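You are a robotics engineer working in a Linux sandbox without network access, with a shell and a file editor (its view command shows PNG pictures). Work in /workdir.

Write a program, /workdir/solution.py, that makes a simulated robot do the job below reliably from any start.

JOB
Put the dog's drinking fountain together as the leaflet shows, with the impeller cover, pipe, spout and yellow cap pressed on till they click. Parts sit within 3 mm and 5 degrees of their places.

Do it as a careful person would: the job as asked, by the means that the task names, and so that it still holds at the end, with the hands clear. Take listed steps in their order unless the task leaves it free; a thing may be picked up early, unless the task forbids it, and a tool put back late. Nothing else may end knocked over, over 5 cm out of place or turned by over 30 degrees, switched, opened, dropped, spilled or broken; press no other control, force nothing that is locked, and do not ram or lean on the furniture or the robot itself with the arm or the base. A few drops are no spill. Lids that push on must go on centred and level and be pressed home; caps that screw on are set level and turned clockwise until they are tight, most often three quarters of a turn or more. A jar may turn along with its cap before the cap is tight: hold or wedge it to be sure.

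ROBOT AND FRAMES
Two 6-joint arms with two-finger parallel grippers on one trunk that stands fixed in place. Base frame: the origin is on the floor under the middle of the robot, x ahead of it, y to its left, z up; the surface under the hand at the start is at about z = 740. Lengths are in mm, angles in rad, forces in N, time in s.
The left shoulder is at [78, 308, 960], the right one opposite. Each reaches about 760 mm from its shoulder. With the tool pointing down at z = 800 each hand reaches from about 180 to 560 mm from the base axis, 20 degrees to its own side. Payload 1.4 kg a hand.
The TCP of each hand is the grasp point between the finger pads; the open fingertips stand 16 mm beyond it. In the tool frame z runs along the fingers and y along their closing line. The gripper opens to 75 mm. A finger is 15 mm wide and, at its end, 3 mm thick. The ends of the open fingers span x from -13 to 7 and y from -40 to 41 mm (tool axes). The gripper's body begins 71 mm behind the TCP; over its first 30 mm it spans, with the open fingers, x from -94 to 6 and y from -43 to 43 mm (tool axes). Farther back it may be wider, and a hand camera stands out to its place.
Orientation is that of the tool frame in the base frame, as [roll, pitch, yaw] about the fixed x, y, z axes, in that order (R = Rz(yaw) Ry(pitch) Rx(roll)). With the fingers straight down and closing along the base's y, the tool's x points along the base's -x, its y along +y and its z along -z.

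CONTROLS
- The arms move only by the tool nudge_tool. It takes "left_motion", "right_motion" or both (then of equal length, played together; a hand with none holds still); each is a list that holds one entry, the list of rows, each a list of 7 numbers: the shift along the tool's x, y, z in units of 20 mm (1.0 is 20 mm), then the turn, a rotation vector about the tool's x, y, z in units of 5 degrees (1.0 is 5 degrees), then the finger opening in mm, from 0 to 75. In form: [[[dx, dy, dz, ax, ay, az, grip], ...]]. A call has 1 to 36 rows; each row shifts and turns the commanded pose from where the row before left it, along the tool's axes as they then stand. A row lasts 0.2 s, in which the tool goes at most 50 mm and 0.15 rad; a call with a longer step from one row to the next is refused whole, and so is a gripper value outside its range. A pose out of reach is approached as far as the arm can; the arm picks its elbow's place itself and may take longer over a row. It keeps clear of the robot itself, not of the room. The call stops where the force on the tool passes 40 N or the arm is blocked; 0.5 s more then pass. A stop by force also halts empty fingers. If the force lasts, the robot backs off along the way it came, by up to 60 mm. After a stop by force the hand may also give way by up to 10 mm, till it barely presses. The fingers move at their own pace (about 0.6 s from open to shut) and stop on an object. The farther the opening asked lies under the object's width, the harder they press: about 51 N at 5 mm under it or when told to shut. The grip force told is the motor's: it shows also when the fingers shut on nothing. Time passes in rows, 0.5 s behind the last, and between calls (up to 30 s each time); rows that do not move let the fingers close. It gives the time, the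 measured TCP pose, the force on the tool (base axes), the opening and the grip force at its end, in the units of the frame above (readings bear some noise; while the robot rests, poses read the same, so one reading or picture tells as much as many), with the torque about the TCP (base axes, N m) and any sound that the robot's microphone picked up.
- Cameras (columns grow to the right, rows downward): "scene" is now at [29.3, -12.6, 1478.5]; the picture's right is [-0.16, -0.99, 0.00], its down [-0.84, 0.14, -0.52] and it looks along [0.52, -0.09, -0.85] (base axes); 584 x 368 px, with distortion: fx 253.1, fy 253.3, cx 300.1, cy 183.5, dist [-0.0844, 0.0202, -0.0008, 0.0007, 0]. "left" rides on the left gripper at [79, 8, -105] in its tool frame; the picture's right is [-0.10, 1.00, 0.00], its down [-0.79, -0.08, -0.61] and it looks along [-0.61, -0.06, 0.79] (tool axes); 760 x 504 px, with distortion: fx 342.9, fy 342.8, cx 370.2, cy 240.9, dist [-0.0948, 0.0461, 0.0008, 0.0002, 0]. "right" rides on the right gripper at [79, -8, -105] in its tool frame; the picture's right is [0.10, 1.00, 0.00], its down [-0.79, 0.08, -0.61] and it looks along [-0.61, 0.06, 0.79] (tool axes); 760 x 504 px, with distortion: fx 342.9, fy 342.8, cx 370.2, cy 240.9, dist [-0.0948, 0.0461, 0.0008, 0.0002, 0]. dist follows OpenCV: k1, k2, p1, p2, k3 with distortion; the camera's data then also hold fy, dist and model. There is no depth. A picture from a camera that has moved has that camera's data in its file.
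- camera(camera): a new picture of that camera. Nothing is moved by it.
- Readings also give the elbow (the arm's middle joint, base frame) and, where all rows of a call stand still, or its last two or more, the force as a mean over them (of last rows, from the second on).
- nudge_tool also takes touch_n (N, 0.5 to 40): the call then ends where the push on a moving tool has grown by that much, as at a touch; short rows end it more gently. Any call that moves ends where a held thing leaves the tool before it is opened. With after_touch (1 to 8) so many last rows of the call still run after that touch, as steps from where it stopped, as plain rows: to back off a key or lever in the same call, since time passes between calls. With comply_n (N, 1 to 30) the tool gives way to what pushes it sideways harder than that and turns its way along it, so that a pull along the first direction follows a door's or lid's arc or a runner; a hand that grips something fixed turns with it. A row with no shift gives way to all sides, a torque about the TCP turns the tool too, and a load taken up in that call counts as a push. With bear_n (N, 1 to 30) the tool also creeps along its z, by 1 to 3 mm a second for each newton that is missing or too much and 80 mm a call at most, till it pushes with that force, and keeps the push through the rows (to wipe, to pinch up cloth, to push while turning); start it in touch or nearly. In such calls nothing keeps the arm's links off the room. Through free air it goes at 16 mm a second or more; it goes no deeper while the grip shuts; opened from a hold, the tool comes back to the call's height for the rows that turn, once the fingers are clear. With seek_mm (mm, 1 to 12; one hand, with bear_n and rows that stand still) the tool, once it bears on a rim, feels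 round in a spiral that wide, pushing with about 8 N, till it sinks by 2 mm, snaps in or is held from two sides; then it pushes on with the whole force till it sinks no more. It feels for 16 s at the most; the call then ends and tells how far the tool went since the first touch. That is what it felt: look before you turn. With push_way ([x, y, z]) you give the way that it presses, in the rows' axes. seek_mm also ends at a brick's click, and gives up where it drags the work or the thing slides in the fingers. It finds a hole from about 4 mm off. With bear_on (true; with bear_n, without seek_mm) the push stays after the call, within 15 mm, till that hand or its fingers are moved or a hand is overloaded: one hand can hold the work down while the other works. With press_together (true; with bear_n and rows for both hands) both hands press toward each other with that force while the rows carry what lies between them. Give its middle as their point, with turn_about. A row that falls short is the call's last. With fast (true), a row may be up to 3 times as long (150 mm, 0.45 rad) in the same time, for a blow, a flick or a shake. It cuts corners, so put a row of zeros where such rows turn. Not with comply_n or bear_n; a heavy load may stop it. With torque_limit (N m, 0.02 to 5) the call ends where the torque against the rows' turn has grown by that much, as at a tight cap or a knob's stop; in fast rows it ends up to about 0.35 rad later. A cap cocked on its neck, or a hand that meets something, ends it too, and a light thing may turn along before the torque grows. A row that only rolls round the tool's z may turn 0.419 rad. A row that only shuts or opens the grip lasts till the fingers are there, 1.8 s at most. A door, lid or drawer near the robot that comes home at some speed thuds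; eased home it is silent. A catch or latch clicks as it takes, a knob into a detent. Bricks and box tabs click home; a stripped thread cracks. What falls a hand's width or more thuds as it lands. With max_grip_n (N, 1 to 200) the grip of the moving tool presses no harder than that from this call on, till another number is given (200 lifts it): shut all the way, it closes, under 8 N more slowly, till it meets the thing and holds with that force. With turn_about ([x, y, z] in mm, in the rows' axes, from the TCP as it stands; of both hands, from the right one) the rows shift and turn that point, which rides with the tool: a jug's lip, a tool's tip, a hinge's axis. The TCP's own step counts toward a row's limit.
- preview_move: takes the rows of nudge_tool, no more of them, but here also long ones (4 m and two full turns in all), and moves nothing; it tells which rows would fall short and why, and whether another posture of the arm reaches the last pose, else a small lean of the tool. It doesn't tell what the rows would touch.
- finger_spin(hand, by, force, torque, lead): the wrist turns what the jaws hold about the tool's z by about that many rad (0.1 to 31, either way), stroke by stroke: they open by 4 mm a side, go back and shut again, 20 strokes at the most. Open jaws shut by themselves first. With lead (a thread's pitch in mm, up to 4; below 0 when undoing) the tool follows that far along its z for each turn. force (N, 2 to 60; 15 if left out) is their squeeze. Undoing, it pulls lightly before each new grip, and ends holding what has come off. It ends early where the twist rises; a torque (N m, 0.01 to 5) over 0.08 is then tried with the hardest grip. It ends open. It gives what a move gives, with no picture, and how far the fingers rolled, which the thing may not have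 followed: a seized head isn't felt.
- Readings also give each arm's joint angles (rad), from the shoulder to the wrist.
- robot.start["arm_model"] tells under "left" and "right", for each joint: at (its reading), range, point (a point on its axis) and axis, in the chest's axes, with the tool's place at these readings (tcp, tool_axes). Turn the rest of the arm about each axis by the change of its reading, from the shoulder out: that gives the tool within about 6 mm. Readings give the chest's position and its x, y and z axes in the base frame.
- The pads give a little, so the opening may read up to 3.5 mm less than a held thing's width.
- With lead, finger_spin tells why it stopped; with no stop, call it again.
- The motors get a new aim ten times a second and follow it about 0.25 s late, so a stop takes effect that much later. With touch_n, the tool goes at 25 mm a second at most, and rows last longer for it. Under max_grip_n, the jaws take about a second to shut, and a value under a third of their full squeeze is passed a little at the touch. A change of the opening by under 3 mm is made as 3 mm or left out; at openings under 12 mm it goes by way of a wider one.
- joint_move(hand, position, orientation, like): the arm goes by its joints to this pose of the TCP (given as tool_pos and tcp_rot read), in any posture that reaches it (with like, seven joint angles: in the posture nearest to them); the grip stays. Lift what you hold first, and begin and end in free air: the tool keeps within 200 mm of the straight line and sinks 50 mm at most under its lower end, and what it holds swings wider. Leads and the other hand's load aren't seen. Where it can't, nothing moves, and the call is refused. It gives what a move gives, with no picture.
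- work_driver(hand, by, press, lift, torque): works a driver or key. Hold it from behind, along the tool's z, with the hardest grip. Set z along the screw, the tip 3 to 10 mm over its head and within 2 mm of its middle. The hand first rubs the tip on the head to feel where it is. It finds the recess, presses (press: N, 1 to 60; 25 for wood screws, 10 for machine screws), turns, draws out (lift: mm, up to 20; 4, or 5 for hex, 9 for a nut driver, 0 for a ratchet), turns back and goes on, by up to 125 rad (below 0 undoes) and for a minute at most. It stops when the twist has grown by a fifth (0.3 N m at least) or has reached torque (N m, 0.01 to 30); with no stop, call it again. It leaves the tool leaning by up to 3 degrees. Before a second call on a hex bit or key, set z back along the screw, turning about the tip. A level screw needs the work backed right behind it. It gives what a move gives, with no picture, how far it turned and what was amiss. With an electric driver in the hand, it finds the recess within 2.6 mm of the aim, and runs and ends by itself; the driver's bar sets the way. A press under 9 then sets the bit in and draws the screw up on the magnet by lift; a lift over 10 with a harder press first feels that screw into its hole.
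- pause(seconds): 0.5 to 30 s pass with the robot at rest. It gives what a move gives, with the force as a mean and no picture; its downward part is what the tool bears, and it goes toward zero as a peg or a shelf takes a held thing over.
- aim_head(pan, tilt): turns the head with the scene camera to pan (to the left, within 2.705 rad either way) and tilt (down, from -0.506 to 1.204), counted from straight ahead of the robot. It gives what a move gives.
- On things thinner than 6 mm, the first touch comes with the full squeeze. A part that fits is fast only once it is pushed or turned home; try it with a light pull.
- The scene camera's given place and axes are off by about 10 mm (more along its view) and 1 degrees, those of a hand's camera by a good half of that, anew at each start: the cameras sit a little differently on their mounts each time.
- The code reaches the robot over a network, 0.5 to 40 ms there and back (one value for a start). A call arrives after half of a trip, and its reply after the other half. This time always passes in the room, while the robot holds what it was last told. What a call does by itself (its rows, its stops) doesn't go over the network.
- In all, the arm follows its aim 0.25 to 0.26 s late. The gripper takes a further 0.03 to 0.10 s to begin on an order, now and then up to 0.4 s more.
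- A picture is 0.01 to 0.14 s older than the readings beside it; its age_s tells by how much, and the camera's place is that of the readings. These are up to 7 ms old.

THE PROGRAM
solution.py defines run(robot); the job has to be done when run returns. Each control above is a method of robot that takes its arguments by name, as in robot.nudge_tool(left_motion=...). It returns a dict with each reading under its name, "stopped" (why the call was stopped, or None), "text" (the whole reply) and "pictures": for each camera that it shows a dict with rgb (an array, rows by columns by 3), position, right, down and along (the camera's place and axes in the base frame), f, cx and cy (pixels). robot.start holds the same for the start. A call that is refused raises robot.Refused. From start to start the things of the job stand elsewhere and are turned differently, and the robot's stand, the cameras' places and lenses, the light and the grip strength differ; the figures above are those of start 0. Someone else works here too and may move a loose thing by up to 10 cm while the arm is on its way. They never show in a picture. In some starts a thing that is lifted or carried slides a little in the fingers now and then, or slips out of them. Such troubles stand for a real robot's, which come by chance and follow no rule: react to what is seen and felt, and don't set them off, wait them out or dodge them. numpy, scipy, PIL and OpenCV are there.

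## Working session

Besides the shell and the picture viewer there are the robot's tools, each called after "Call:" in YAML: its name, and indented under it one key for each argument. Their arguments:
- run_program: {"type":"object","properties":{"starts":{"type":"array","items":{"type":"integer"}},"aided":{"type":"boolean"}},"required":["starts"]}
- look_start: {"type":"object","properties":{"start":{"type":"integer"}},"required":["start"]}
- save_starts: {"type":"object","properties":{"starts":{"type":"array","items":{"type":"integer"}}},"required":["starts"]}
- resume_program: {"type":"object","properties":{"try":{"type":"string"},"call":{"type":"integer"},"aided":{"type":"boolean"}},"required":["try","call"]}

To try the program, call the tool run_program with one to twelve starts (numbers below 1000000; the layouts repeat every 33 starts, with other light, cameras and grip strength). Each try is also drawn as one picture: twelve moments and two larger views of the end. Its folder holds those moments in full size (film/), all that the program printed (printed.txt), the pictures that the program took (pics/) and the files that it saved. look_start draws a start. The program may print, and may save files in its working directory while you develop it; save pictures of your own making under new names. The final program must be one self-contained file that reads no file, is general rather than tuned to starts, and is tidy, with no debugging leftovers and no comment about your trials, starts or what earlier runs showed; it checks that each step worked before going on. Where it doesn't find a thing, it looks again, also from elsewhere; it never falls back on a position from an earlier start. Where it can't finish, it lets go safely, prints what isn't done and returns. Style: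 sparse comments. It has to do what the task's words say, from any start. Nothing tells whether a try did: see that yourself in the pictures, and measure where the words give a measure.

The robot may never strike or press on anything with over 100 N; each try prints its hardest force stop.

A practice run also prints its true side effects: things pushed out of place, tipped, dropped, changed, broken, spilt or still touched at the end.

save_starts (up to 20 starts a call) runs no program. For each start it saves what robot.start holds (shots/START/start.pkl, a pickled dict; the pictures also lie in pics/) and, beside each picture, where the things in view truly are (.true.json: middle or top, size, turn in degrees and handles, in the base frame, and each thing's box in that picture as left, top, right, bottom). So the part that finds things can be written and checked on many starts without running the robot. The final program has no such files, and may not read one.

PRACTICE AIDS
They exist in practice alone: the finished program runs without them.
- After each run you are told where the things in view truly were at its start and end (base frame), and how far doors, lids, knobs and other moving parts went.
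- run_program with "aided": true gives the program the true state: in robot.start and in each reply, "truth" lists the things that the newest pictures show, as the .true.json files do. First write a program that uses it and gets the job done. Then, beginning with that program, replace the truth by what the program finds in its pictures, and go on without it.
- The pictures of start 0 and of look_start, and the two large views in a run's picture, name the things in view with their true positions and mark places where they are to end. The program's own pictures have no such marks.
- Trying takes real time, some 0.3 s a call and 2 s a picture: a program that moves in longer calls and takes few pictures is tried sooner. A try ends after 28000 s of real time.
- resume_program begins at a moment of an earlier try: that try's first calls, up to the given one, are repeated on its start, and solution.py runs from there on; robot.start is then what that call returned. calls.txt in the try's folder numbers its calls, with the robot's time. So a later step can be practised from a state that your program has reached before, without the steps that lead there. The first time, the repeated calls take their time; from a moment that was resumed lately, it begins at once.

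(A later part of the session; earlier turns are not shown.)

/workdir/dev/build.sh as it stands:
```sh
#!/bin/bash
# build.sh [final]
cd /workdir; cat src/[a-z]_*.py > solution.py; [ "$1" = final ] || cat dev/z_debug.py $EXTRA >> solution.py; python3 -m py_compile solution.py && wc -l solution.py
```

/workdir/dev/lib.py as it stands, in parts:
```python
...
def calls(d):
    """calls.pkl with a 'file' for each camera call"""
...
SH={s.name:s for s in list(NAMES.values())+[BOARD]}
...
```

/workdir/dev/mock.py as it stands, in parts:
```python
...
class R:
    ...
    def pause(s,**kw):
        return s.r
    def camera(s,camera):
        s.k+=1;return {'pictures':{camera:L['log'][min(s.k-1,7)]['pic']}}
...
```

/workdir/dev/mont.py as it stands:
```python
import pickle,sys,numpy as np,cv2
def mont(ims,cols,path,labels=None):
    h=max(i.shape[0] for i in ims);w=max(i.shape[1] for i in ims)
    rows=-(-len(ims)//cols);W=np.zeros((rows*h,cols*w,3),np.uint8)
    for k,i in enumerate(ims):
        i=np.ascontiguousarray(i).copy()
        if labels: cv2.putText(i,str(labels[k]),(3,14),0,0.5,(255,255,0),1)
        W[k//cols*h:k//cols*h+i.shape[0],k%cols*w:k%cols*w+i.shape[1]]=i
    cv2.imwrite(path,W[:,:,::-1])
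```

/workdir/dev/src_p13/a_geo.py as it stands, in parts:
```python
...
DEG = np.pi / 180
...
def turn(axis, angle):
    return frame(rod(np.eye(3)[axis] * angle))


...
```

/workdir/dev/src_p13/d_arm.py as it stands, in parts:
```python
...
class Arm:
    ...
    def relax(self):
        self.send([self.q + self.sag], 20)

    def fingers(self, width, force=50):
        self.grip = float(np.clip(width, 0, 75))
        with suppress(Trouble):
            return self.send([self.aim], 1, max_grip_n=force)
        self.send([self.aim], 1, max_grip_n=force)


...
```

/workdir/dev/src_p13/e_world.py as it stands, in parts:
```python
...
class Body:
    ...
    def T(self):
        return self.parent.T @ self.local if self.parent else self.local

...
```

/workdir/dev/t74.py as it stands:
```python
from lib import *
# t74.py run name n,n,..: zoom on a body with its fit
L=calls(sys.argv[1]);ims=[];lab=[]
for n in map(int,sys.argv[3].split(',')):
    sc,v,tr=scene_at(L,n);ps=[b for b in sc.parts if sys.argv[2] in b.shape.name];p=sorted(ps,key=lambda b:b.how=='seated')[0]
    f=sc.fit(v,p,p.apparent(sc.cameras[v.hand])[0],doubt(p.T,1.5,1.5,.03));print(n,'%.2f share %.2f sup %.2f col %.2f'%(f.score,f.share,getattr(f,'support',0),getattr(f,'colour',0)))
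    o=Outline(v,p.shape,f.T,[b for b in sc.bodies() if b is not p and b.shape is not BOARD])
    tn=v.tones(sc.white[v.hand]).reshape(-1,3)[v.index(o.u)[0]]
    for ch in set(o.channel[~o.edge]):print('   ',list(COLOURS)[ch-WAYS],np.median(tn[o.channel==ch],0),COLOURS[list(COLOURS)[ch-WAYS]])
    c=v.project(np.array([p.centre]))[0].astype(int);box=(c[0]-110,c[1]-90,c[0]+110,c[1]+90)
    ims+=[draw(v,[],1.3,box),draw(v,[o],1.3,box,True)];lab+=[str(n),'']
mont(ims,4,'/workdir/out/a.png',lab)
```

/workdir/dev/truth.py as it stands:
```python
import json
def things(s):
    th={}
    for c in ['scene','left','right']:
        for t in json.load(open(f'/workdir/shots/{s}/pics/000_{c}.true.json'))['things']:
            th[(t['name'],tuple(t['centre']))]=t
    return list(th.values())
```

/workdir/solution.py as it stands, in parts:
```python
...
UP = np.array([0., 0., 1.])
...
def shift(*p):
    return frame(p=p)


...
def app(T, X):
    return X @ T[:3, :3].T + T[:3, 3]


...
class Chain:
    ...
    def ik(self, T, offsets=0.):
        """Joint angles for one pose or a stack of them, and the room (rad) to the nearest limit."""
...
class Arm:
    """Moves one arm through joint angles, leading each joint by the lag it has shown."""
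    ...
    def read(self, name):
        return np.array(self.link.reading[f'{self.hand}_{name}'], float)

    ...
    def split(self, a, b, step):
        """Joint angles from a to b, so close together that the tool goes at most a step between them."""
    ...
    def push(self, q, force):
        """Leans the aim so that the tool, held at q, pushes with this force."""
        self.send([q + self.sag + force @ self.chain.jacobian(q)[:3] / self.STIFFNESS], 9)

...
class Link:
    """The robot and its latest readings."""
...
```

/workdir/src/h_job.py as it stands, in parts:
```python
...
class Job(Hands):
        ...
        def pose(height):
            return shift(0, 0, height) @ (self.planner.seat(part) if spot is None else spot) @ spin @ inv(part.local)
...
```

```bash
cd /workdir && grep -n "look #19[04]\|look #197\|look #20[68]\|look #21[0-8]\|look #222\|look #30[17]\|look #318\|look #324" runs/034_start304/log.txt | sed 's/  */ /g' | cut -c1-220; OMP_NUM_THREADS=1 python3 dev/t74.py 034_start304 pipe 190,197,208,212,218,318 | grep -v '^ '
```

```text
136: look #190 t218 w16.3 pipe [438.1 -66.4 842.7] t0.1 s0.75 seat[-0.7 0.2 13.3] | bas51 boa78 cov51 rin84 pip75 dis73 cap76
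141: look #194 t222 w16.3 pipe [438.6 -68.5 831.6] t2.1 s0.66 seat[ 1. -1.5 2.3] | bas53!29 boa83 cov53 rin82 pip66 dis72 cap70
143: look #197 t225 w26.2 pipe [438.7 -67.1 831.5] t3.1 s0.76 seat[ 1.2 -1.8 2.3] | bas53 boa80 cov50 rin81 pip76 dis68 spo48 cap69
153: look #206 t234 w29.3 plate [496.7 255.1 779. ] t1.6 s0.70 | pla70
154: look #208 t238 w29.3 plate [436.2 -67.5 908. ] t1.3 s0.72 seat[-2.1 -0.2 90. ] | boa77 pla72 dis63 cap69
155: look #210 t239 w29.3 plate [436.1 -66.4 887.5] t1.1 s0.71 seat[-2.3 0.8 69.5] | boa83 pla71 dis67 cap73
156: look #212 t240 w29.3 plate [438.3 -67. 888.2] t0.1 s0.71 seat[ 0. 0. 70.2] | boa87 pla71 dis69 cap72
157: look #214 t241 w29.3 plate [439. -67.7 883.1] t0.4 s0.72 seat[ 0.7 -0.8 65.1] | boa83 pla72 dis69 cap74
158: look #216 t242 w29.3 plate [437.5 -65.6 882.2] t0.3 s0.72 seat[-0.9 1.5 64.1] | boa85 pla72 dis68 cap74
159: look #218 t243 w29.3 plate [438.2 -68.4 884.5] t0.3 s0.72 seat[ 0. -1.3 66.5] | boa83 pla72 dis66 cap76
163: look #222 t247 w29.3 plate [440.4 -67.5 880.4] t0.5 s0.69 seat[ 2.1 -0.6 62.4] | boa82 pla69 dis67 cap74
233: look #301 t321 w29.3 plate [441.5 427. 768.6] t0.6 s0.71 | pla71
237: look #307 t326 w38.0 plate [441.4 427.9 750.1] t0.8 s0.77 | boa85 pla77
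247: look #318 t339 w28.9 plate [435. -66.2 907.4] t1.4 s0.68 seat[-3.1 1. 89.4] | boa85 pla68 dis68 cap71
250: look #324 t342 w28.9 plate [438.3 -67.1 882. ] t0.1 s0.66 seat[ 0.2 -0.2 64. ] | boa84 pla66 dis65 cap74
190 0.75 share 0.59 sup 0.76 col 0.93
197 0.77 share 1.00 sup 0.78 col 0.95
208 0.00 share 0.00 sup 0.00 col 0.00
212 0.00 share 0.00 sup 0.00 col 0.00
218 0.00 share 0.00 sup 0.00 col 0.00
318 0.00 share 0.00 sup 0.00 col 0.00
```

View /workdir/out/a.png

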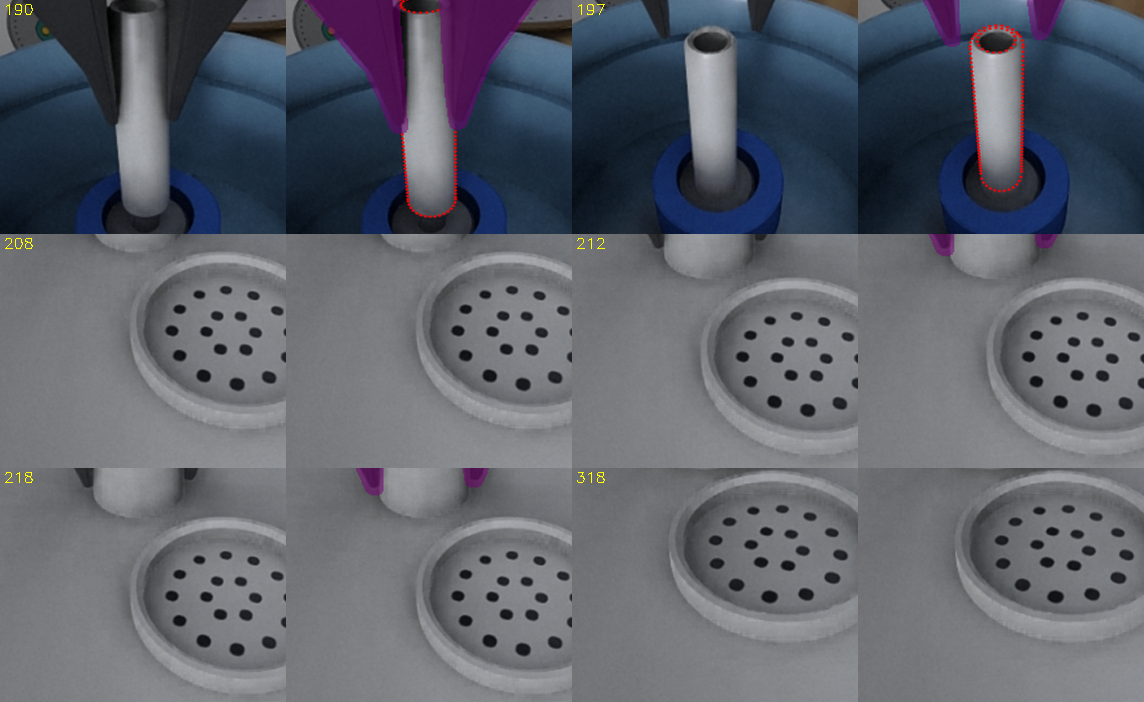

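```bash
cd /workdir && cat > dev/peek.py <<'E'
def run(robot):
    for cam in ('left', 'right', 'scene'):
        th = robot.camera(camera=cam).get('truth')
        th = th.get('things', []) if isinstance(th, dict) else th or []
        for t in th:
            if t['name'].split()[-1] in ('basin', 'motor', 'cover', 'pipe', 'ring', 'plate', 'impeller'):
                print(cam, t['name'], t['centre'], 'tilt', t['tilt'], 'top', t.get('top'))
E
cp dev/peek.py solution.py; sed -n 195,200p runs/034_start304/calls.txt | cut -c1-120
```

```text
195 223.6 s nudge_tool
196 225.2 s nudge_tool
197 225.2 s camera
198 228.2 s nudge_tool
199 228.2 s camera
200 230.6 s nudge_tool
```

Call:
resume_program:
  try: "034_start304"
  call: 197
  aided: true

```text
start 304: the program ran to its end; ended at 225 s after 3 calls; force stops 0; side effects: none; picture: runs/035_start304/film.png
truly, at the start (base frame, mm): fountain basin middle [440.0, -65.0, 786.0], turned -91.0 degrees; pump motor middle [319.0, 142.0, 763.0], turned 0.0 degrees; pump impeller middle [353.0, 90.0, 763.0], turned 76.0 degrees; foam ring middle [370.0, -228.0, 760.0], turned -151.0 degrees; filter plate middle [502.0, 255.0, 761.0], turned -170.0 degrees; carbon filter middle [299.0, 328.0, 757.0], turned -143.0 degrees; carbon filter middle [336.0, 245.0, 758.0], turned -96.0 degrees; drinking dish middle [506.0, -421.0, 761.0], turned 94.0 degrees; impeller cover middle [410.0, 76.0, 764.0], turned -91.0 degrees; riser pipe middle [475.0, 74.0, 788.0], turned -91.0 degrees; dome spout middle [521.0, -261.0, 761.0], turned -119.0 degrees; spout cap middle [280.0, -333.0, 757.0], turned 83.0 degrees; drying board middle [378.0, 187.0, 744.0], turned -91.0 degrees; drying board middle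 [389.0, -370.0, 744.0], turned -90.0 degrees; leaflet middle [679.0, -85.0, 873.0], turned -90.0 degrees
truly, at the end (base frame, mm): fountain basin middle [440.0, -65.0, 786.0], turned -91.0 degrees; pump motor middle [439.0, -65.0, 762.0], turned -37.0 degrees; foam ring middle [438.0, -65.0, 784.0], turned -172.0 degrees; filter plate middle [502.0, 255.0, 761.0], turned -170.0 degrees; carbon filter middle [336.0, 245.0, 758.0], turned -96.0 degrees; drinking dish middle [506.0, -421.0, 761.0], turned 94.0 degrees; impeller cover middle [439.0, -65.0, 788.0], turned -137.0 degrees; riser pipe middle [439.0, -65.0, 830.0], turned -123.0 degrees; dome spout middle [521.0, -261.0, 761.0], turned -119.0 degrees; spout cap middle [280.0, -333.0, 757.0], turned 83.0 degrees; leaflet middle [679.0, -85.0, 873.0], turned -90.0 degrees; drying board middle [389.0, -370.0, 744.0], turned -90.0 degrees; drying board middle [378.0, 187.0, 744.0], turned -91.0 degrees
left fountain basin [440.0, -65.0, 786.0] tilt 0 top None
left pump motor [439.0, -65.0, 762.0] tilt 0 top None
left pump impeller [439.0, -65.0, 772.0] tilt 0 top None
left foam ring [438.0, -65.0, 784.0] tilt 0 top None
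left filter plate [502.0, 255.0, 761.0] tilt 0 top None
left impeller cover [439.0, -65.0, 788.0] tilt 0 top None
left riser pipe [439.0, -65.0, 830.0] tilt 0 top None
right fountain basin [440.0, -65.0, 786.0] tilt 0 top None
right pump motor [439.0, -65.0, 762.0] tilt 0 top None
right pump impeller [439.0, -65.0, 772.0] tilt 0 top None
right foam ring [438.0, -65.0, 784.0] tilt 0 top None
right filter plate [502.0, 255.0, 761.0] tilt 0 top None
right impeller cover [439.0, -65.0, 788.0] tilt 0 top None
right riser pipe [439.0, -65.0, 830.0] tilt 0 top None
scene fountain basin [440.0, -65.0, 786.0] tilt 0 top None
scene pump motor [439.0, -65.0, 762.0] tilt 0 top None
scene foam ring [438.0, -65.0, 784.0] tilt 0 top None
scene filter plate [502.0, 255.0, 761.0] tilt 0 top None
scene impeller cover [439.0, -65.0, 788.0] tilt 0 top None
scene riser pipe [439.0, -65.0, 830.0] tilt 0 top None
```

```bash
cd /workdir && cat > dev/peek.py <<'E'
def run(robot):
    for cam in ('scene', 'left'):
        th = robot.camera(camera=cam).get('truth')
        th = th.get('things', []) if isinstance(th, dict) else th or []
        for t in th:
            if t['name'].split()[-1] in ('basin', 'pipe', 'plate', 'board', 'dish', 'cap'):
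                print(cam, t['name'], t['centre'], 'tilt', t['tilt'])
E
cp dev/peek.py solution.py; cat > dev/t81.py <<'E'
from lib import *
L=calls(sys.argv[1])
for n in map(int,sys.argv[2].split(',')):
    st=L[n][2]['_state'];print(n,st['hand'],'tool',st['tool'][:3,3],'read',L[n][2][st['hand']+'_tool_pos'],' '.join('%s%s/%.3f'%(b[0].split()[-1][:4],app(b[1],SH[b[0]].middle).round(1),b[2]) for b in st['bodies'] if b[0].split()[-1] in('basin','board','plate','dish','cap','pipe')))
E
python3 dev/t81.py 034_start304 170,175,179,184,190,194,197,199,203,208,212,218,324
```

```text
Traceback (most recent call last):
  File "/workdir/dev/t81.py", line 4, in <module>
    st=L[n][2]['_state'];print(n,st['hand'],'tool',st['tool'][:3,3],'read',L[n][2][st['hand']+'_tool_pos'],' '.join('%s%s/%.3f'%(b[0].split()[-1][:4],app(b[1],SH[b[0]].middle).round(1),b[2]) for b in st['bodies'] if b[0].split()[-1] in('basin','board','plate','dish','cap','pipe')))
                                                                           ~~~~~~~^^^^^^^^^^^^^^^^^^^^^^^^
KeyError: 'right_tool_pos'
```

Call:
resume_program:
  try: "034_start304"
  call: 218
  aided: true

```text
start 304: the program ran to its end; ended at 243 s after 2 calls; force stops 0; side effects: fountain tray is still touched; picture: runs/036_start304/film.png
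truly, at the start (base frame, mm): fountain basin middle [440.0, -65.0, 786.0], turned -91.0 degrees; pump motor middle [319.0, 142.0, 763.0], turned 0.0 degrees; pump impeller middle [353.0, 90.0, 763.0], turned 76.0 degrees; foam ring middle [370.0, -228.0, 760.0], turned -151.0 degrees; filter plate middle [502.0, 255.0, 761.0], turned -170.0 degrees; carbon filter middle [299.0, 328.0, 757.0], turned -143.0 degrees; carbon filter middle [336.0, 245.0, 758.0], turned -96.0 degrees; drinking dish middle [506.0, -421.0, 761.0], turned 94.0 degrees; impeller cover middle [410.0, 76.0, 764.0], turned -91.0 degrees; riser pipe middle [475.0, 74.0, 788.0], turned -91.0 degrees; dome spout middle [521.0, -261.0, 761.0], turned -119.0 degrees; spout cap middle [280.0, -333.0, 757.0], turned 83.0 degrees; drying board middle [378.0, 187.0, 744.0], turned -91.0 degrees; drying board middle [389.0, -370.0, 744.0], turned -90.0 degrees; leaflet middle [679.0, -85.0, 873.0], turned -90.0 degrees
truly, at the end (base frame, mm): fountain basin middle [440.0, -65.0, 786.0], turned -91.0 degrees; foam ring middle [438.0, -65.0, 784.0], turned -172.0 degrees; filter plate middle [440.0, -67.0, 883.0], turned 150.0 degrees; carbon filter middle [336.0, 245.0, 758.0], turned -96.0 degrees; drinking dish middle [506.0, -421.0, 761.0], turned 94.0 degrees; impeller cover middle [439.0, -65.0, 788.0], turned -137.0 degrees; riser pipe middle [439.0, -65.0, 830.0], turned -123.0 degrees; dome spout middle [521.0, -261.0, 761.0], turned -119.0 degrees; spout cap middle [280.0, -333.0, 757.0], turned 83.0 degrees; leaflet middle [679.0, -85.0, 873.0], turned -90.0 degrees; drying board middle [389.0, -370.0, 744.0], turned -90.0 degrees; drying board middle [378.0, 187.0, 744.0], turned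 -91.0 degrees
scene fountain basin [440.0, -65.0, 786.0] tilt 0
scene filter plate [440.0, -67.0, 883.0] tilt 1
scene drinking dish [506.0, -421.0, 761.0] tilt 6
scene riser pipe [439.0, -65.0, 830.0] tilt 0
scene spout cap [280.0, -333.0, 757.0] tilt 0
scene drying board [389.0, -370.0, 744.0] tilt 0
scene drying board [378.0, 187.0, 744.0] tilt 0
left fountain basin [440.0, -65.0, 786.0] tilt 0
left filter plate [440.0, -67.0, 883.0] tilt 1
left drinking dish [506.0, -421.0, 761.0] tilt 6
left riser pipe [439.0, -65.0, 830.0] tilt 0
left spout cap [280.0, -333.0, 757.0] tilt 0
left drying board [389.0, -370.0, 744.0] tilt 0
left drying board [378.0, 187.0, 744.0] tilt 0
```

```bash
cd /workdir && bash dev/build.sh; cat dev/t62.py
```

```text
2076 solution.py
import pickle,sys,numpy as np
np.set_printoptions(suppress=True,precision=1,linewidth=200)
L=pickle.load(open(f'/workdir/runs/{sys.argv[1]}/calls.pkl','rb'))
names=sys.argv[4].split(',')
for n in range(int(sys.argv[2]),int(sys.argv[3])+1):
    name,kw,r=L[n];th=r.get('truth');th=th.get('things',[]) if isinstance(th,dict) else th or []
    s=' '.join('%s %s t%s'%(t['name'].split()[-1],t['centre'],t['tilt']) for t in th if any(k in t['name'] for k in names))
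    print(n,name[:6],s)
```

Call:
run_program:
  starts: [304]
  aided: true

```text
start 304: the program ran to its end; ended at 386 s after 380 calls; force stops 0; side effects: none; picture: runs/037_start304/film.png
truly, at the start (base frame, mm): fountain basin middle [440.0, -65.0, 786.0], turned -91.0 degrees; pump motor middle [319.0, 142.0, 763.0], turned 0.0 degrees; pump impeller middle [353.0, 90.0, 763.0], turned 76.0 degrees; foam ring middle [370.0, -228.0, 760.0], turned -151.0 degrees; filter plate middle [502.0, 255.0, 761.0], turned -170.0 degrees; carbon filter middle [299.0, 328.0, 757.0], turned -143.0 degrees; carbon filter middle [336.0, 245.0, 758.0], turned -96.0 degrees; drinking dish middle [506.0, -421.0, 761.0], turned 94.0 degrees; impeller cover middle [410.0, 76.0, 764.0], turned -91.0 degrees; riser pipe middle [475.0, 74.0, 788.0], turned -91.0 degrees; dome spout middle [521.0, -261.0, 761.0], turned -119.0 degrees; spout cap middle [280.0, -333.0, 757.0], turned 83.0 degrees; drying board middle [378.0, 187.0, 744.0], turned -91.0 degrees; drying board middle [389.0, -370.0, 744.0], turned -90.0 degrees; leaflet middle [679.0, -85.0, 873.0], turned -90.0 degrees
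truly, at the end (base frame, mm): fountain basin middle [440.0, -65.0, 786.0], turned -91.0 degrees; filter plate middle [440.0, -65.0, 818.0], turned 139.0 degrees; carbon filter middle [401.0, -31.0, 819.0], turned 92.0 degrees; carbon filter middle [478.0, -100.0, 819.0], turned -124.0 degrees; drinking dish middle [440.0, -66.0, 839.0], turned 134.0 degrees; riser pipe middle [440.0, -65.0, 830.0], turned -114.0 degrees; dome spout middle [440.0, -65.0, 870.0], turned -82.0 degrees; spout cap middle [440.0, -65.0, 884.0], turned 171.0 degrees; drying board middle [389.0, -370.0, 744.0], turned -90.0 degrees; drying board middle [378.0, 187.0, 744.0], turned -91.0 degrees
```

```bash
cd /workdir && cat > dev/replay.py <<'E'
import pickle
RUN, A, B = '034_start304', 218, 300
def run(robot):
    L = pickle.load(open(f'/workdir/runs/{RUN}/calls.pkl', 'rb'))
    out = open('log.txt', 'w')
    for n in range(A + 1, B + 1):
        name, kw, old = L[n]
        if name == 'camera':
            continue
        r = getattr(robot, name)(**kw)
        th = robot.camera(camera='scene').get('truth') if n < A + 24 or n % 3 == 0 else r.get('truth')
        th = th.get('things', []) if isinstance(th, dict) else th or []
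        print(n, [round(a - b, 1) for a, b in zip(r['left_tool_pos'], old['left_tool_pos'])],
              *('%s %s t%s' % (t['name'].split()[-1], [int(c) for c in t['centre']], t['tilt']) for t in th if t['name'].split()[-1] in ('pipe', 'plate')), file=out, flush=True)
E
cp dev/replay.py solution.py
```

```text
(no output)
```

Call:
resume_program:
  try: "034_start304"
  call: 218
  aided: true

```text
start 304: the program ran to its end; ended at 318 s after 90 calls; force stops 0; side effects: fountain tray is still touched; picture: runs/038_start304/film.png
truly, at the start (base frame, mm): fountain basin middle [440.0, -65.0, 786.0], turned -91.0 degrees; pump motor middle [319.0, 142.0, 763.0], turned 0.0 degrees; pump impeller middle [353.0, 90.0, 763.0], turned 76.0 degrees; foam ring middle [370.0, -228.0, 760.0], turned -151.0 degrees; filter plate middle [502.0, 255.0, 761.0], turned -170.0 degrees; carbon filter middle [299.0, 328.0, 757.0], turned -143.0 degrees; carbon filter middle [336.0, 245.0, 758.0], turned -96.0 degrees; drinking dish middle [506.0, -421.0, 761.0], turned 94.0 degrees; impeller cover middle [410.0, 76.0, 764.0], turned -91.0 degrees; riser pipe middle [475.0, 74.0, 788.0], turned -91.0 degrees; dome spout middle [521.0, -261.0, 761.0], turned -119.0 degrees; spout cap middle [280.0, -333.0, 757.0], turned 83.0 degrees; drying board middle [378.0, 187.0, 744.0], turned -91.0 degrees; drying board middle [389.0, -370.0, 744.0], turned -90.0 degrees; leaflet middle [679.0, -85.0, 873.0], turned -90.0 degrees
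truly, at the end (base frame, mm): fountain basin middle [440.0, -65.0, 786.0], turned -91.0 degrees; pump motor middle [466.0, -17.0, 762.0], turned -32.0 degrees; foam ring middle [465.0, -16.0, 784.0], turned -154.0 degrees; filter plate middle [443.0, 428.0, 772.0], turned -150.0 degrees; carbon filter middle [299.0, 328.0, 757.0], turned -143.0 degrees; carbon filter middle [336.0, 245.0, 758.0], turned -96.0 degrees; drinking dish middle [506.0, -421.0, 761.0], turned 94.0 degrees; impeller cover middle [466.0, -17.0, 788.0], turned -131.0 degrees; riser pipe middle [466.0, -17.0, 830.0], turned -118.0 degrees; dome spout middle [521.0, -261.0, 761.0], turned -119.0 degrees; spout cap middle [280.0, -333.0, 757.0], turned 83.0 degrees; drying board middle [378.0, 187.0, 744.0], turned -91.0 degrees; drying board middle [389.0, -370.0, 744.0], turned -90.0 degrees; tea chest middle [832.0, 314.0, 769.0], turned -71.0 degrees
```

```bash
cd /workdir && cat runs/038_start304/log.txt | cut -c1-110 | awk 'NR<22 || NR%3==0'; bash dev/build.sh
```

```text
219 [-1.0, 1.5, -2.0] plate [442, -68, 878] t2 pipe [441, -67, 830] t2
220 [-1.1, -0.6, -0.9] plate [440, -66, 877] t1 pipe [439, -65, 830] t0
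221 [-0.5, 0.6, -1.2] plate [440, -66, 877] t1 pipe [439, -65, 830] t0
223 [-0.1, -0.3, -0.8] plate [439, -66, 877] t1 pipe [439, -65, 830] t0
224 [0.2, -1.1, -0.3] plate [446, -72, 879] t3 pipe [444, -69, 831] t4
225 [-1.4, 0.0, -1.3] plate [440, -66, 877] t2 pipe [440, -65, 830] t0
226 [0.4, 0.5, -0.9] plate [440, -66, 877] t2 pipe [440, -65, 830] t0
228 [-1.0, -0.4, -1.2] plate [440, -65, 877] t0 pipe [439, -64, 830] t0
229 [-1.4, -0.7, -1.7] plate [438, -63, 877] t0 pipe [438, -63, 830] t2
231 [0.8, 0.7, -1.0] plate [438, -64, 878] t0 pipe [438, -63, 831] t1
233 [-0.4, 0.8, -0.8] plate [445, -71, 878] t3 pipe [443, -68, 831] t3
234 [0.7, 1.6, -1.1] plate [440, -66, 876] t2 pipe [440, -65, 830] t0
235 [0.6, 2.4, -1.4] plate [440, -66, 876] t2 pipe [439, -65, 830] t0
237 [-0.8, 0.6, 0.0] plate [438, -65, 878] t1 pipe [438, -64, 831] t1
238 [0.2, 0.6, -2.3] plate [443, -70, 877] t2 pipe [441, -68, 830] t2
239 [-0.5, -0.6, -1.7] plate [440, -67, 876] t2 pipe [439, -66, 830] t0
240 [-1.6, 0.3, -2.0] plate [439, -67, 876] t2 pipe [439, -66, 830] t0
242 [0.6, -0.4, 0.1] plate [438, -66, 877] t1 pipe [438, -65, 831] t1
243 [-0.5, -0.2, 0.7] plate [439, -66, 880] t0 pipe [439, -65, 834] t0
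245 [1.5, 1.3, 0.0] plate [439, -67, 882] t0 pipe [439, -66, 836] t0
247 [-0.1, 0.2, -2.0] plate [441, -68, 876] t2 pipe [440, -67, 830] t1
251 [-0.8, 0.1, -1.0] plate [439, -66, 877] t1 pipe [438, -65, 831] t1
254 [-1.4, 0.6, -2.5] plate [439, -67, 875] t2 pipe [439, -66, 830] t0
259 [-3.5, 5.0, -3.5] plate [442, -70, 876] t2 pipe [441, -68, 830] t2
263 [-1.1, -1.1, -0.6] plate [439, -66, 877] t0 pipe [438, -65, 832] t0
266 [-0.4, 1.6, -4.7] plate [439, -66, 874] t1 pipe [439, -65, 830] t0
271 [0.7, -0.5, 0.3] plate [437, -65, 880] t1 pipe [437, -64, 836] t1
275 [-0.6, 0.2, -4.3] plate [439, -66, 873] t1 pipe [439, -65, 830] t0
279 [0.2, 0.5, -3.2] plate [439, -66, 873] t1 pipe [439, -65, 830] t0
283 [-0.5, 0.6, -1.4] plate [441, -68, 881] t0 pipe [439, -67, 838] t1
287 [-0.4, -1.1, -3.4] plate [439, -66, 873] t1 pipe [439, -65, 830] t0
291 [1.0, 1.2, -3.0] plate [439, -66, 872] t1 pipe [439, -65, 830] t0
295 [0.5, 0.7, -4.3] plate [439, -66, 871] t1 pipe [439, -65, 830] t0
299 [-0.2, 0.8, 0.1] plate [440, 427, 917] t1 pipe [466, -17, 830] t0
2076 solution.py
```

```bash
cd /workdir && cat > dev/exp_head.py <<'E'

import pickle
np.set_printoptions(suppress=True, precision=1, linewidth=200)
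class R2:
    def __init__(s, robot, st): s.r = robot; s.start = {**st, **robot.start}; s.Refused = robot.Refused
    def __getattr__(s, k): return getattr(s.r, k)
def setup(robot, run, n, hand):
    L = pickle.load(open(f'/workdir/runs/{run}/calls.pkl', 'rb'))
    link = Link(R2(robot, L[0][2])); arm = Arm.__new__(Arm)
    link.robot.start = L[0][2]; arm.__init__(link, hand); link.reading = L[n][2]
    arm.aim, arm.sag, arm.synced = L[n + 1][2]['_aim'][hand], L[n + 1][2]['_sag'][hand], True
    arm.grip = L[n][1][hand + '_motion'][0][-1][6]
    def show(tag):
        th = robot.camera(camera='scene').get('truth')
        th = th.get('things', []) if isinstance(th, dict) else th or []
        print(tag, 'F', arm.read('ft_force'), 'w%.1f' % arm.width, *('%s %s t%s y%d' % (t['name'].split()[-1], [int(c) for c in t['centre']], t['tilt'], t['yaw']) for t in th if t['name'].split()[-1] in ('pipe', 'plate')))
    return arm, show
E
cat > dev/exp.sh <<'E'
#!/bin/bash
cd /workdir; cat src/[a-d]_*.py dev/exp_head.py - > solution.py; python3 -m py_compile solution.py
E
bash dev/exp.sh <<'E'
def run(robot):
    arm, show = setup(robot, '034_start304', 221, 'left'); T = arm.pose; show('0')
    for f in (7, 12, 17, 22, 27):
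        with suppress(Trouble): arm.push(arm.chain.ik(shift(0, 0, -3) @ T)[0], -f * UP)
        show(f)
E
```

```text
(no output)
```

Call:
resume_program:
  try: "034_start304"
  call: 221
  aided: true

```text
start 304: the program ran to its end; ended at 254 s after 11 calls; force stops 0; side effects: fountain tray is still touched; picture: runs/039_start304/film.png
truly, at the start (base frame, mm): fountain basin middle [440.0, -65.0, 786.0], turned -91.0 degrees; pump motor middle [319.0, 142.0, 763.0], turned 0.0 degrees; pump impeller middle [353.0, 90.0, 763.0], turned 76.0 degrees; foam ring middle [370.0, -228.0, 760.0], turned -151.0 degrees; filter plate middle [502.0, 255.0, 761.0], turned -170.0 degrees; carbon filter middle [299.0, 328.0, 757.0], turned -143.0 degrees; carbon filter middle [336.0, 245.0, 758.0], turned -96.0 degrees; drinking dish middle [506.0, -421.0, 761.0], turned 94.0 degrees; impeller cover middle [410.0, 76.0, 764.0], turned -91.0 degrees; riser pipe middle [475.0, 74.0, 788.0], turned -91.0 degrees; dome spout middle [521.0, -261.0, 761.0], turned -119.0 degrees; spout cap middle [280.0, -333.0, 757.0], turned 83.0 degrees; drying board middle [378.0, 187.0, 744.0], turned -91.0 degrees; drying board middle [389.0, -370.0, 744.0], turned -90.0 degrees; leaflet middle [679.0, -85.0, 873.0], turned -90.0 degrees
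truly, at the end (base frame, mm): fountain basin middle [440.0, -65.0, 786.0], turned -91.0 degrees; foam ring middle [436.0, -62.0, 786.0], turned -172.0 degrees; filter plate middle [432.0, -56.0, 845.0], turned 150.0 degrees; carbon filter middle [336.0, 245.0, 758.0], turned -96.0 degrees; drinking dish middle [506.0, -421.0, 761.0], turned 94.0 degrees; dome spout middle [521.0, -261.0, 761.0], turned -119.0 degrees; spout cap middle [280.0, -333.0, 757.0], turned 83.0 degrees; leaflet middle [679.0, -85.0, 873.0], turned -90.0 degrees; drying board middle [378.0, 187.0, 744.0], turned -91.0 degrees; drying board middle [389.0, -370.0, 744.0], turned -90.0 degrees
0 F [ 0.2 -0.9 -0.3] w29.3 plate [441, -67, 878] t1 y150 pipe [440, -65, 830] t0 y-124
7 F [-4.2  3.7  3.9] w29.3 plate [440, -66, 878] t1 y150 pipe [439, -65, 830] t0 y-124
12 F [ 1.2 -1.7 10.7] w29.3 plate [440, -66, 878] t1 y150 pipe [439, -65, 830] t0 y-124
17 F [ 2.8 -1.3 15.6] w29.3 plate [440, -65, 877] t0 y150 pipe [439, -65, 830] t0 y-125
22 F [ 1.1 -2.7 12.1] w29.3 plate [432, -56, 845] t1 y150 pipe [433, -58, 831] t7 y-125
27 F [ 3.2 -3.2 18. ] w29.3 plate [432, -56, 845] t1 y150 pipe [433, -58, 831] t7 y-125
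```

```bash
cd /workdir && bash dev/exp.sh <<'E'
def run(robot):
    arm, show = setup(robot, '034_start304', 221, 'left'); T = arm.pose; show('0')
    arm.fingers(0, 5); show('light')
    for f in (7, 7):
        with suppress(Trouble): arm.push(arm.chain.ik(shift(0, 0, -3) @ T)[0], -f * UP)
        show(f)
    arm.relax(); arm.fingers(38); show('open'); robot.pause(seconds=2.); show('later')
E
```

```text
(no output)
```

Call:
resume_program:
  try: "034_start304"
  call: 221
  aided: true

```text
start 304: the program ran to its end; ended at 256 s after 12 calls; force stops 0; side effects: none; picture: runs/040_start304/film.png
truly, at the start (base frame, mm): fountain basin middle [440.0, -65.0, 786.0], turned -91.0 degrees; pump motor middle [319.0, 142.0, 763.0], turned 0.0 degrees; pump impeller middle [353.0, 90.0, 763.0], turned 76.0 degrees; foam ring middle [370.0, -228.0, 760.0], turned -151.0 degrees; filter plate middle [502.0, 255.0, 761.0], turned -170.0 degrees; carbon filter middle [299.0, 328.0, 757.0], turned -143.0 degrees; carbon filter middle [336.0, 245.0, 758.0], turned -96.0 degrees; drinking dish middle [506.0, -421.0, 761.0], turned 94.0 degrees; impeller cover middle [410.0, 76.0, 764.0], turned -91.0 degrees; riser pipe middle [475.0, 74.0, 788.0], turned -91.0 degrees; dome spout middle [521.0, -261.0, 761.0], turned -119.0 degrees; spout cap middle [280.0, -333.0, 757.0], turned 83.0 degrees; drying board middle [378.0, 187.0, 744.0], turned -91.0 degrees; drying board middle [389.0, -370.0, 744.0], turned -90.0 degrees; leaflet middle [679.0, -85.0, 873.0], turned -90.0 degrees
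truly, at the end (base frame, mm): fountain basin middle [440.0, -65.0, 786.0], turned -91.0 degrees; filter plate middle [439.0, -66.0, 818.0], turned 151.0 degrees; carbon filter middle [336.0, 245.0, 758.0], turned -96.0 degrees; drinking dish middle [506.0, -421.0, 761.0], turned 94.0 degrees; riser pipe middle [439.0, -65.0, 830.0], turned -126.0 degrees; dome spout middle [521.0, -261.0, 761.0], turned -119.0 degrees; spout cap middle [280.0, -333.0, 757.0], turned 83.0 degrees; leaflet middle [679.0, -85.0, 873.0], turned -90.0 degrees; drying board middle [389.0, -370.0, 744.0], turned -90.0 degrees; drying board middle [378.0, 187.0, 744.0], turned -91.0 degrees
0 F [ 0.2 -0.9 -0.3] w29.3 plate [441, -67, 878] t1 y150 pipe [440, -65, 830] t0 y-124
light F [ 0.1 -0.1 -0.7] w29.6 plate [441, -67, 878] t1 y150 pipe [440, -65, 830] t0 y-124
7 F [0.5 0.3 4. ] w29.6 plate [441, -67, 876] t8 y150 pipe [439, -64, 830] t1 y-125
7 F [ 0.2 -0.6  2.6] w29.6 plate [441, -67, 876] t8 y150 pipe [439, -64, 830] t1 y-125
open F [ 0.5 -1.5  0.1] w37.6 plate [439, -66, 818] t0 y151 pipe [439, -65, 830] t0 y-126
later F [ 0.5 -1.5  0.1] w37.6 plate [439, -66, 818] t0 y151 pipe [439, -65, 830] t0 y-126
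```

```bash
cd /workdir && bash dev/exp.sh <<'E'
def run(robot):
    arm, show = setup(robot, '034_start304', 221, 'left'); T = arm.pose; show('0')
    c = T[:3, 3]
    for a in (0, 6, -6, 12, -12, 0):
        with suppress(Trouble): arm.push(arm.chain.ik(shift(*c) @ shift(0, 0, -3) @ turn(2, a * DEG) @ shift(*-c) @ T)[0], -7 * UP)
        show(a)
E
```

```text
(no output)
```

Call:
resume_program:
  try: "034_start304"
  call: 221
  aided: true

```text
start 304: the program ran to its end; ended at 261 s after 13 calls; force stops 0; side effects: fountain tray is still touched; picture: runs/041_start304/film.png
truly, at the start (base frame, mm): fountain basin middle [440.0, -65.0, 786.0], turned -91.0 degrees; pump motor middle [319.0, 142.0, 763.0], turned 0.0 degrees; pump impeller middle [353.0, 90.0, 763.0], turned 76.0 degrees; foam ring middle [370.0, -228.0, 760.0], turned -151.0 degrees; filter plate middle [502.0, 255.0, 761.0], turned -170.0 degrees; carbon filter middle [299.0, 328.0, 757.0], turned -143.0 degrees; carbon filter middle [336.0, 245.0, 758.0], turned -96.0 degrees; drinking dish middle [506.0, -421.0, 761.0], turned 94.0 degrees; impeller cover middle [410.0, 76.0, 764.0], turned -91.0 degrees; riser pipe middle [475.0, 74.0, 788.0], turned -91.0 degrees; dome spout middle [521.0, -261.0, 761.0], turned -119.0 degrees; spout cap middle [280.0, -333.0, 757.0], turned 83.0 degrees; drying board middle [378.0, 187.0, 744.0], turned -91.0 degrees; drying board middle [389.0, -370.0, 744.0], turned -90.0 degrees; leaflet middle [679.0, -85.0, 873.0], turned -90.0 degrees
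truly, at the end (base frame, mm): fountain basin middle [440.0, -65.0, 786.0], turned -91.0 degrees; foam ring middle [438.0, -63.0, 785.0], turned -174.0 degrees; filter plate middle [436.0, -59.0, 852.0], turned 149.0 degrees; carbon filter middle [336.0, 245.0, 758.0], turned -96.0 degrees; drinking dish middle [506.0, -421.0, 761.0], turned 94.0 degrees; dome spout middle [521.0, -261.0, 761.0], turned -119.0 degrees; spout cap middle [280.0, -333.0, 757.0], turned 83.0 degrees; leaflet middle [679.0, -85.0, 873.0], turned -90.0 degrees; drying board middle [378.0, 187.0, 744.0], turned -91.0 degrees; drying board middle [389.0, -370.0, 744.0], turned -90.0 degrees
0 F [ 0.2 -0.9 -0.3] w29.3 plate [441, -67, 878] t1 y150 pipe [440, -65, 830] t0 y-124
0 F [-2.9  2.7  3.8] w29.3 plate [440, -66, 878] t1 y150 pipe [439, -65, 830] t0 y-124
6 F [ 0.5 -1.3  6.5] w29.3 plate [441, -66, 878] t1 y155 pipe [440, -65, 830] t0 y-122
-6 F [0.5 0.2 5.3] w29.3 plate [440, -66, 878] t1 y144 pipe [440, -65, 830] t0 y-128
12 F [-1.9  1.2 -0.8] w29.3 plate [436, -60, 855] t2 y161 pipe [437, -61, 831] t3 y-123
-12 F [ 3.3 -2.7  0.4] w29.3 plate [436, -58, 852] t2 y138 pipe [437, -60, 831] t5 y-137
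0 F [ 0.4 -0.5  0.7] w29.3 plate [436, -59, 852] t2 y149 pipe [437, -60, 831] t4 y-127
```

```bash
cd /workdir && bash dev/build.sh >/dev/null; cat > dev/t82.py <<'E'
import sys,glob,re
# gaps after each descent of the threaded parts
for pre in sys.argv[1:]:
  for d in sorted(glob.glob(f'/workdir/runs/{pre}*')):
    o=[];on=False;slid=False
    try:lines=open(d+'/log.txt').readlines()
    except OSError:continue
    for l in lines:
        w=l.split()
        if not w:continue
        if l.startswith('=='):
            on='plate' in l or 'dish' in l;slid=False
            if on:o.append('|'+w[-3][0])
        elif on:
            if w[0]=='slid':slid=True
            elif w[0]=='push':o.append('p')
            elif w[0]=='look' and slid and 'seat[' in l:
                o.append('%.0f'%float(l.split('seat[')[1].split(']')[0].split()[2]));slid=False
            elif w[0] in('release','park','TAMP','TROUBLE','WIGGLE'):o.append(w[0][:3].upper());slid=w[0]=='release'
    print(d[-12:].replace('start',''),' '.join(o).replace('p ','p')[:150])
E
python3 dev/t82.py 030 031 033 034 037
```

```text
030_113 |p49 32 13 0 REL 0 |d 30 14 1 REL 0
030_132 |p49 35 20 6 1 REL 0 |d 29 13 1 REL 1
030_163 |p49 35 21 7 1 REL 1 |d 31 13 0 REL -2
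030_175 |p45 31 15 1 REL 1 |d p36 26 6 1 REL 1
030_182 |p49 34 19 7 0 REL 0 |d 31 15 3 REL -2
030_205 |p46 33 18 5 1 REL 0 |d 29 13 -0 REL -2
030_212 |pp66 p61 p61 66 50 38 26 p20 p20 p22 TRO PAR REL TRO 50 34 17 3 REL 0 |d 32 17 3 REL 2
030_213 |pPAR REL 92 52 40 28 19 p0 REL 0 |d 29 13 1 REL 1
030_216 |p48 36 24 9 2 REL 1 |d 29 14 1 REL 0
030_219 |p48 29 8 0 REL 0 |d TRO TRO 28 12 2 REL 0
030_222 |p55 p48 p52 REL 54 |d 31 17 4 REL -2
030_225 |p49 35 19 3 REL 1 |d 27 14 4 4 2 REL 2
031_113 |p54 p24 9 2 REL 0 |d 27 11 2 REL 1
031_175 |p46 28 p0 REL 1 |d p30 p3 REL -0
031_205 |pp35 20 8 4 2 REL 1 |d TRO 30 17 3 REL -1
031_212 
031_222 |p42 24 7 1 REL 0 |d TRO 30 17 3 REL 0
031_226 |p51 34 20 4 1 REL 0 |d 27 10 1 REL -0
031_227 |p54 37 25 10 2 REL 1 |d 32 18 p16 1 REL 1
031_228 |p51 37 24 12 3 REL 1 |d 28 16 2 REL -0
031_229 |pTRO TRO p61 p61 61 p62 p61 p61 66 p61 p61 66 p61 p61 p48 p48 REL 48 TAM pp1 |d 30 14 4 REL 2 TAM pp1
031_230 |p53 39 25 p23 12 0 REL 0 |d 29 14 2 REL 1
031_231 |p56 46 33 p0 REL 0 |d 33 20 5 4 3 REL 1
031_232 |p52 37 24 p0 REL 0 |d 27 12 2 REL 1
033_233 |p50 36 p33 p33 REL 33 TAM pp0 |d 31 p31 p31 REL 31 TAM pp1
033_234 |p44 29 14 1 REL 0 |d TRO 29 14 3 REL 1
033_235 |p56 p56 p55 REL 55 |d TRO 31 p22 p25 TRO REL 25
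033_236 |p52 37 24 17 p0 REL 0 |d 29 16 2 REL 0
033_237 |p48 36 20 4 2 REL 0 |d 32 19 6 3 REL 1
033_238 |p50 37 22 9 2 REL 1 |d TRO 31 17 4 REL 2
033_239 |p50 34 19 3 REL 0 |d 28 16 3 REL 1
033_240 |p51 39 26 10 1 REL 0 |d 27 11 2 REL 0
033_241 |p49 40 24 p18 p18 p17 REL 1 |d 32 18 4 REL 1
033_242 |p52 35 23 p0 REL 0 |d 29 16 2 REL -1
033_243 |p46 33 19 5 3 REL 0 |d 28 10 1 REL -2
033_244 |p48 33 18 2 REL 0 |d 31 20 6 2 REL 1
034_239 |p59 p60 p58 REL 57 |d 29 12 2 REL 0
034_300 |p53 36 22 7 0 REL 0 |d 30 14 1 REL 0
034_301 |p48 34 20 3 REL 1 |d 34 p11 p11 p10 REL 1
034_302 |p48 29 10 1 REL 0 |d 26 11 2 REL 2
034_303 |p51 31 20 6 0 REL 0 |d 30 17 3 REL 0
034_304 |pp62 p62 63 p62 p62 64 p61 p62 63 p61 p62 62 p61 p61 66 p60 p60 p59 PAR REL 89 p64 p64 64 p64 p64 66 p63 p65 65 p64 p64 65 p65 p65 65 p66 p64 PAR REL
034_305 |p49 31 19 7 1 REL 1 |d 30 15 2 REL 0
034_306 |p48 29 11 0 REL 0 |d 30 14 1 REL 1
034_307 |p53 42 25 p2 REL 1 |d 31 14 0 REL 0
034_308 |p49 38 25 p0 REL 0 |d 29 14 2 REL -1
034_309 |p54 46 32 20 8 4 REL 1 |d TRO 30 14 2 REL 2
034_310 |p49 37 24 p1 REL 0 |d 28 18 5 2 REL 1
037_304 |p50 34 14 1 REL 1 |d 28 13 2 REL -0
```

```bash
cd /workdir && for r in 031_start229 030_start212; do echo $r; awk '/== filter plate/{f=1} f' runs/$r/log.txt | grep -m14 'slid\|push\|plan' | sed 's/  */ /g' | cut -c1-110; done
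```

```text
031_start229
 plan left cost 0.6 lean 28 seat
 plan left cost 0.6 lean 28 seat
 plan left cost 0.6 lean 35 seat
 plan left cost 0.7 lean 35 seat
 plan left cost 0.8 lean 21 seat
 plan left cost 0.8 lean 21 seat
 slid #239 t287 F[ 1.3 -0.3 1.1] w29.1 off[ 2. -1.3 60.8] tilt1.2 miss [ 1.5 -1. 11.3]
 push [-0. -0. -7.] #240 t288 F[-6.5 3.8 6.3] w29.1 off[ 2.1 0.4 58.8] tilt1.0
 slid #243 t291 F[-2.1 1.3 -1.4] w29.1 off[ 0.9 0.2 61. ] tilt0.3 miss [0.7 0.3 0.1]
 slid #244 t292 F[-3.2 2.1 3.6] w29.1 off[ 2.5 -3.5 60.5] tilt1.8 miss [ 1.9 -3. 14.8]
 push [-0. -0. -7.] #245 t293 F[-0.9 -0.8 9.4] w29.1 off[ 2.4 -0.3 59.2] tilt1.2
 slid #248 t296 F[-7. 3.7 -3.8] w29.1 off[ 0. 1.1 60.3] tilt0.2 miss [ 0.1 1.1 -1. ]
 slid #255 t300 F[-4.2 3.7 0.7] w29.1 off[ 2.8 -0.8 60. ] tilt1.0 miss [ 2.5 -0.5 7.3]
 push [-0. -0. -7.] #256 t301 F[-5.7 3.4 4.1] w29.1 off[ 0.8 0.2 58.5] tilt0.6
030_start212
 plan left cost 0.8 lean 42 seat
 plan left cost 0.8 lean 42 seat
 plan left cost 0.8 lean 42 seat
 slid #212 t248 F[-3.9 3.1 1.6] w29.2 off[ 8.9 -7.7 64.5] tilt3.3 miss [ 7.7 -6.8 14.3]
 push [-0. -0. -7.] #213 t250 F[ 1.6 -0.7 6.5] w29.2 off[ 7.9 -2.7 61.9] tilt2.3
 slid #216 t253 F[-1.7 1.6 -1.3] w29.2 off[ 1.8 -0.3 67.6] tilt0.6 miss [ 1.6 -0.2 1.9]
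 slid #217 t254 F[ 0.5 -0.4 0.6] w29.2 off[ 4.6 -1.5 60.3] tilt1.2 miss [ 4.2 -1.1 8.1]
 push [-0. -0. -7.] #218 t256 F[-3. 1.9 4.9] w29.2 off[ 2.6 0.1 57.1] tilt0.7
 slid #221 t258 F[ 0.2 -0.2 2. ] w29.2 off[ 7.3 -3.6 60.2] tilt2.4 miss [ 6.4 -3. 14.4]
 push [-0. -0. -7.] #222 t260 F[ 2.8 -2.3 7.8] w29.2 off[ 6.8 -1.3 57.5] tilt1.6
 slid #225 t263 F[-1.4 2.5 -3.2] w29.2 off[ 1.4 0.5 63.7] tilt0.2 miss [1.3 0.6 2.6]
 slid #228 t266 F[ 0.4 -0.5 -0.6] w29.2 off[-0.2 1.6 49.6] tilt0.2 miss [-0.2 1.7 -1.3]
 slid #232 t269 F[-4. 2.7 -0.6] w29.6 off[ 1.2 1.9 36.9] tilt0.3 miss [1.2 2. 2.7]
 slid #236 t272 F[ 1.5 -1.2 -0.7] w29.6 off[ 0.8 0.5 25.1] tilt0.2 miss [0.8 0.6 2.8]
```

```bash
cd /workdir && cat > dev/wig.txt <<'E'
def run(robot):
    arm, show = setup(robot, RUN, N, 'left'); T = arm.pose; show('0')
    c = T[:3, 3]; z = c[2]
    for a in (12, -12, 12, -12, 0):
        q, room = arm.chain.ik(shift(*c) @ shift(0, 0, -3) @ turn(2, a * DEG) @ shift(*-c) @ T)
        with suppress(Trouble): arm.push(q, -6 * UP)
        show('%d room%.2f' % (a, room))
        if arm.pose[2, 3] < z - 8: break
    arm.relax(); show('relax')
E
(echo "RUN, N = '031_start229', 243"; cat dev/wig.txt) | bash dev/exp.sh
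```

```text
(no output)
```

Call:
resume_program:
  try: "031_start229"
  call: 243
  aided: true

```text
start 229: the program ran to its end; ended at 294 s after 5 calls; force stops 0; side effects: fountain tray is still touched; picture: runs/042_start229/film.png
truly, at the start (base frame, mm): fountain basin middle [468.0, -38.0, 786.0], turned 92.0 degrees; pump motor middle [465.0, 202.0, 763.0], turned -169.0 degrees; pump impeller middle [418.0, 186.0, 763.0], turned -78.0 degrees; foam ring middle [421.0, -222.0, 761.0], turned -175.0 degrees; filter plate middle [487.0, 353.0, 761.0], turned -163.0 degrees; carbon filter middle [330.0, 323.0, 758.0], turned 30.0 degrees; carbon filter middle [339.0, 225.0, 758.0], turned -96.0 degrees; drinking dish middle [491.0, -443.0, 760.0], turned 73.0 degrees; impeller cover middle [505.0, 130.0, 760.0], turned -172.0 degrees; riser pipe middle [555.0, 173.0, 788.0], turned -84.0 degrees; dome spout middle [301.0, -214.0, 761.0], turned -177.0 degrees; spout cap middle [331.0, -306.0, 757.0], turned 163.0 degrees; drying board middle [434.0, -329.0, 744.0], turned -90.0 degrees; drying board middle [444.0, 272.0, 744.0], turned -84.0 degrees; leaflet middle [716.0, 6.0, 873.0], turned -96.0 degrees
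truly, at the end (base frame, mm): fountain basin middle [468.0, -39.0, 786.0], turned 92.0 degrees; pump motor middle [468.0, -38.0, 762.0], turned 167.0 degrees; pump impeller middle [468.0, -38.0, 772.0], turned -108.0 degrees; foam ring middle [469.0, -37.0, 784.0], turned -143.0 degrees; filter plate middle [467.0, -37.0, 863.0], turned 160.0 degrees; carbon filter middle [330.0, 323.0, 758.0], turned 30.0 degrees; carbon filter middle [339.0, 225.0, 758.0], turned -96.0 degrees; drinking dish middle [491.0, -443.0, 760.0], turned 73.0 degrees; impeller cover middle [468.0, -38.0, 788.0], turned -114.0 degrees; riser pipe middle [468.0, -38.0, 830.0], turned -93.0 degrees; dome spout middle [301.0, -214.0, 761.0], turned -177.0 degrees; spout cap middle [331.0, -306.0, 757.0], turned 163.0 degrees; leaflet middle [716.0, 6.0, 873.0], turned -96.0 degrees; drying board middle [434.0, -329.0, 744.0], turned -90.0 degrees; drying board middle [444.0, 272.0, 744.0], turned -84.0 degrees
0 F [-2.1  1.3 -1.4] w29.1 plate [467, -40, 878] t1 y149 pipe [468, -38, 830] t1 y-99
12 room0.17 F [ 0.6 -0.6  2.8] w29.1 plate [467, -37, 865] t0 y160 pipe [468, -37, 830] t0 y-93
relax F [ 6.  -5.2 -0.9] w29.1 plate [467, -37, 863] t0 y160 pipe [468, -38, 830] t0 y-93
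```

```bash
cd /workdir && (echo "RUN, N = '034_start304', 329"; cat dev/wig.txt) | bash dev/exp.sh
```

```text
(no output)
```

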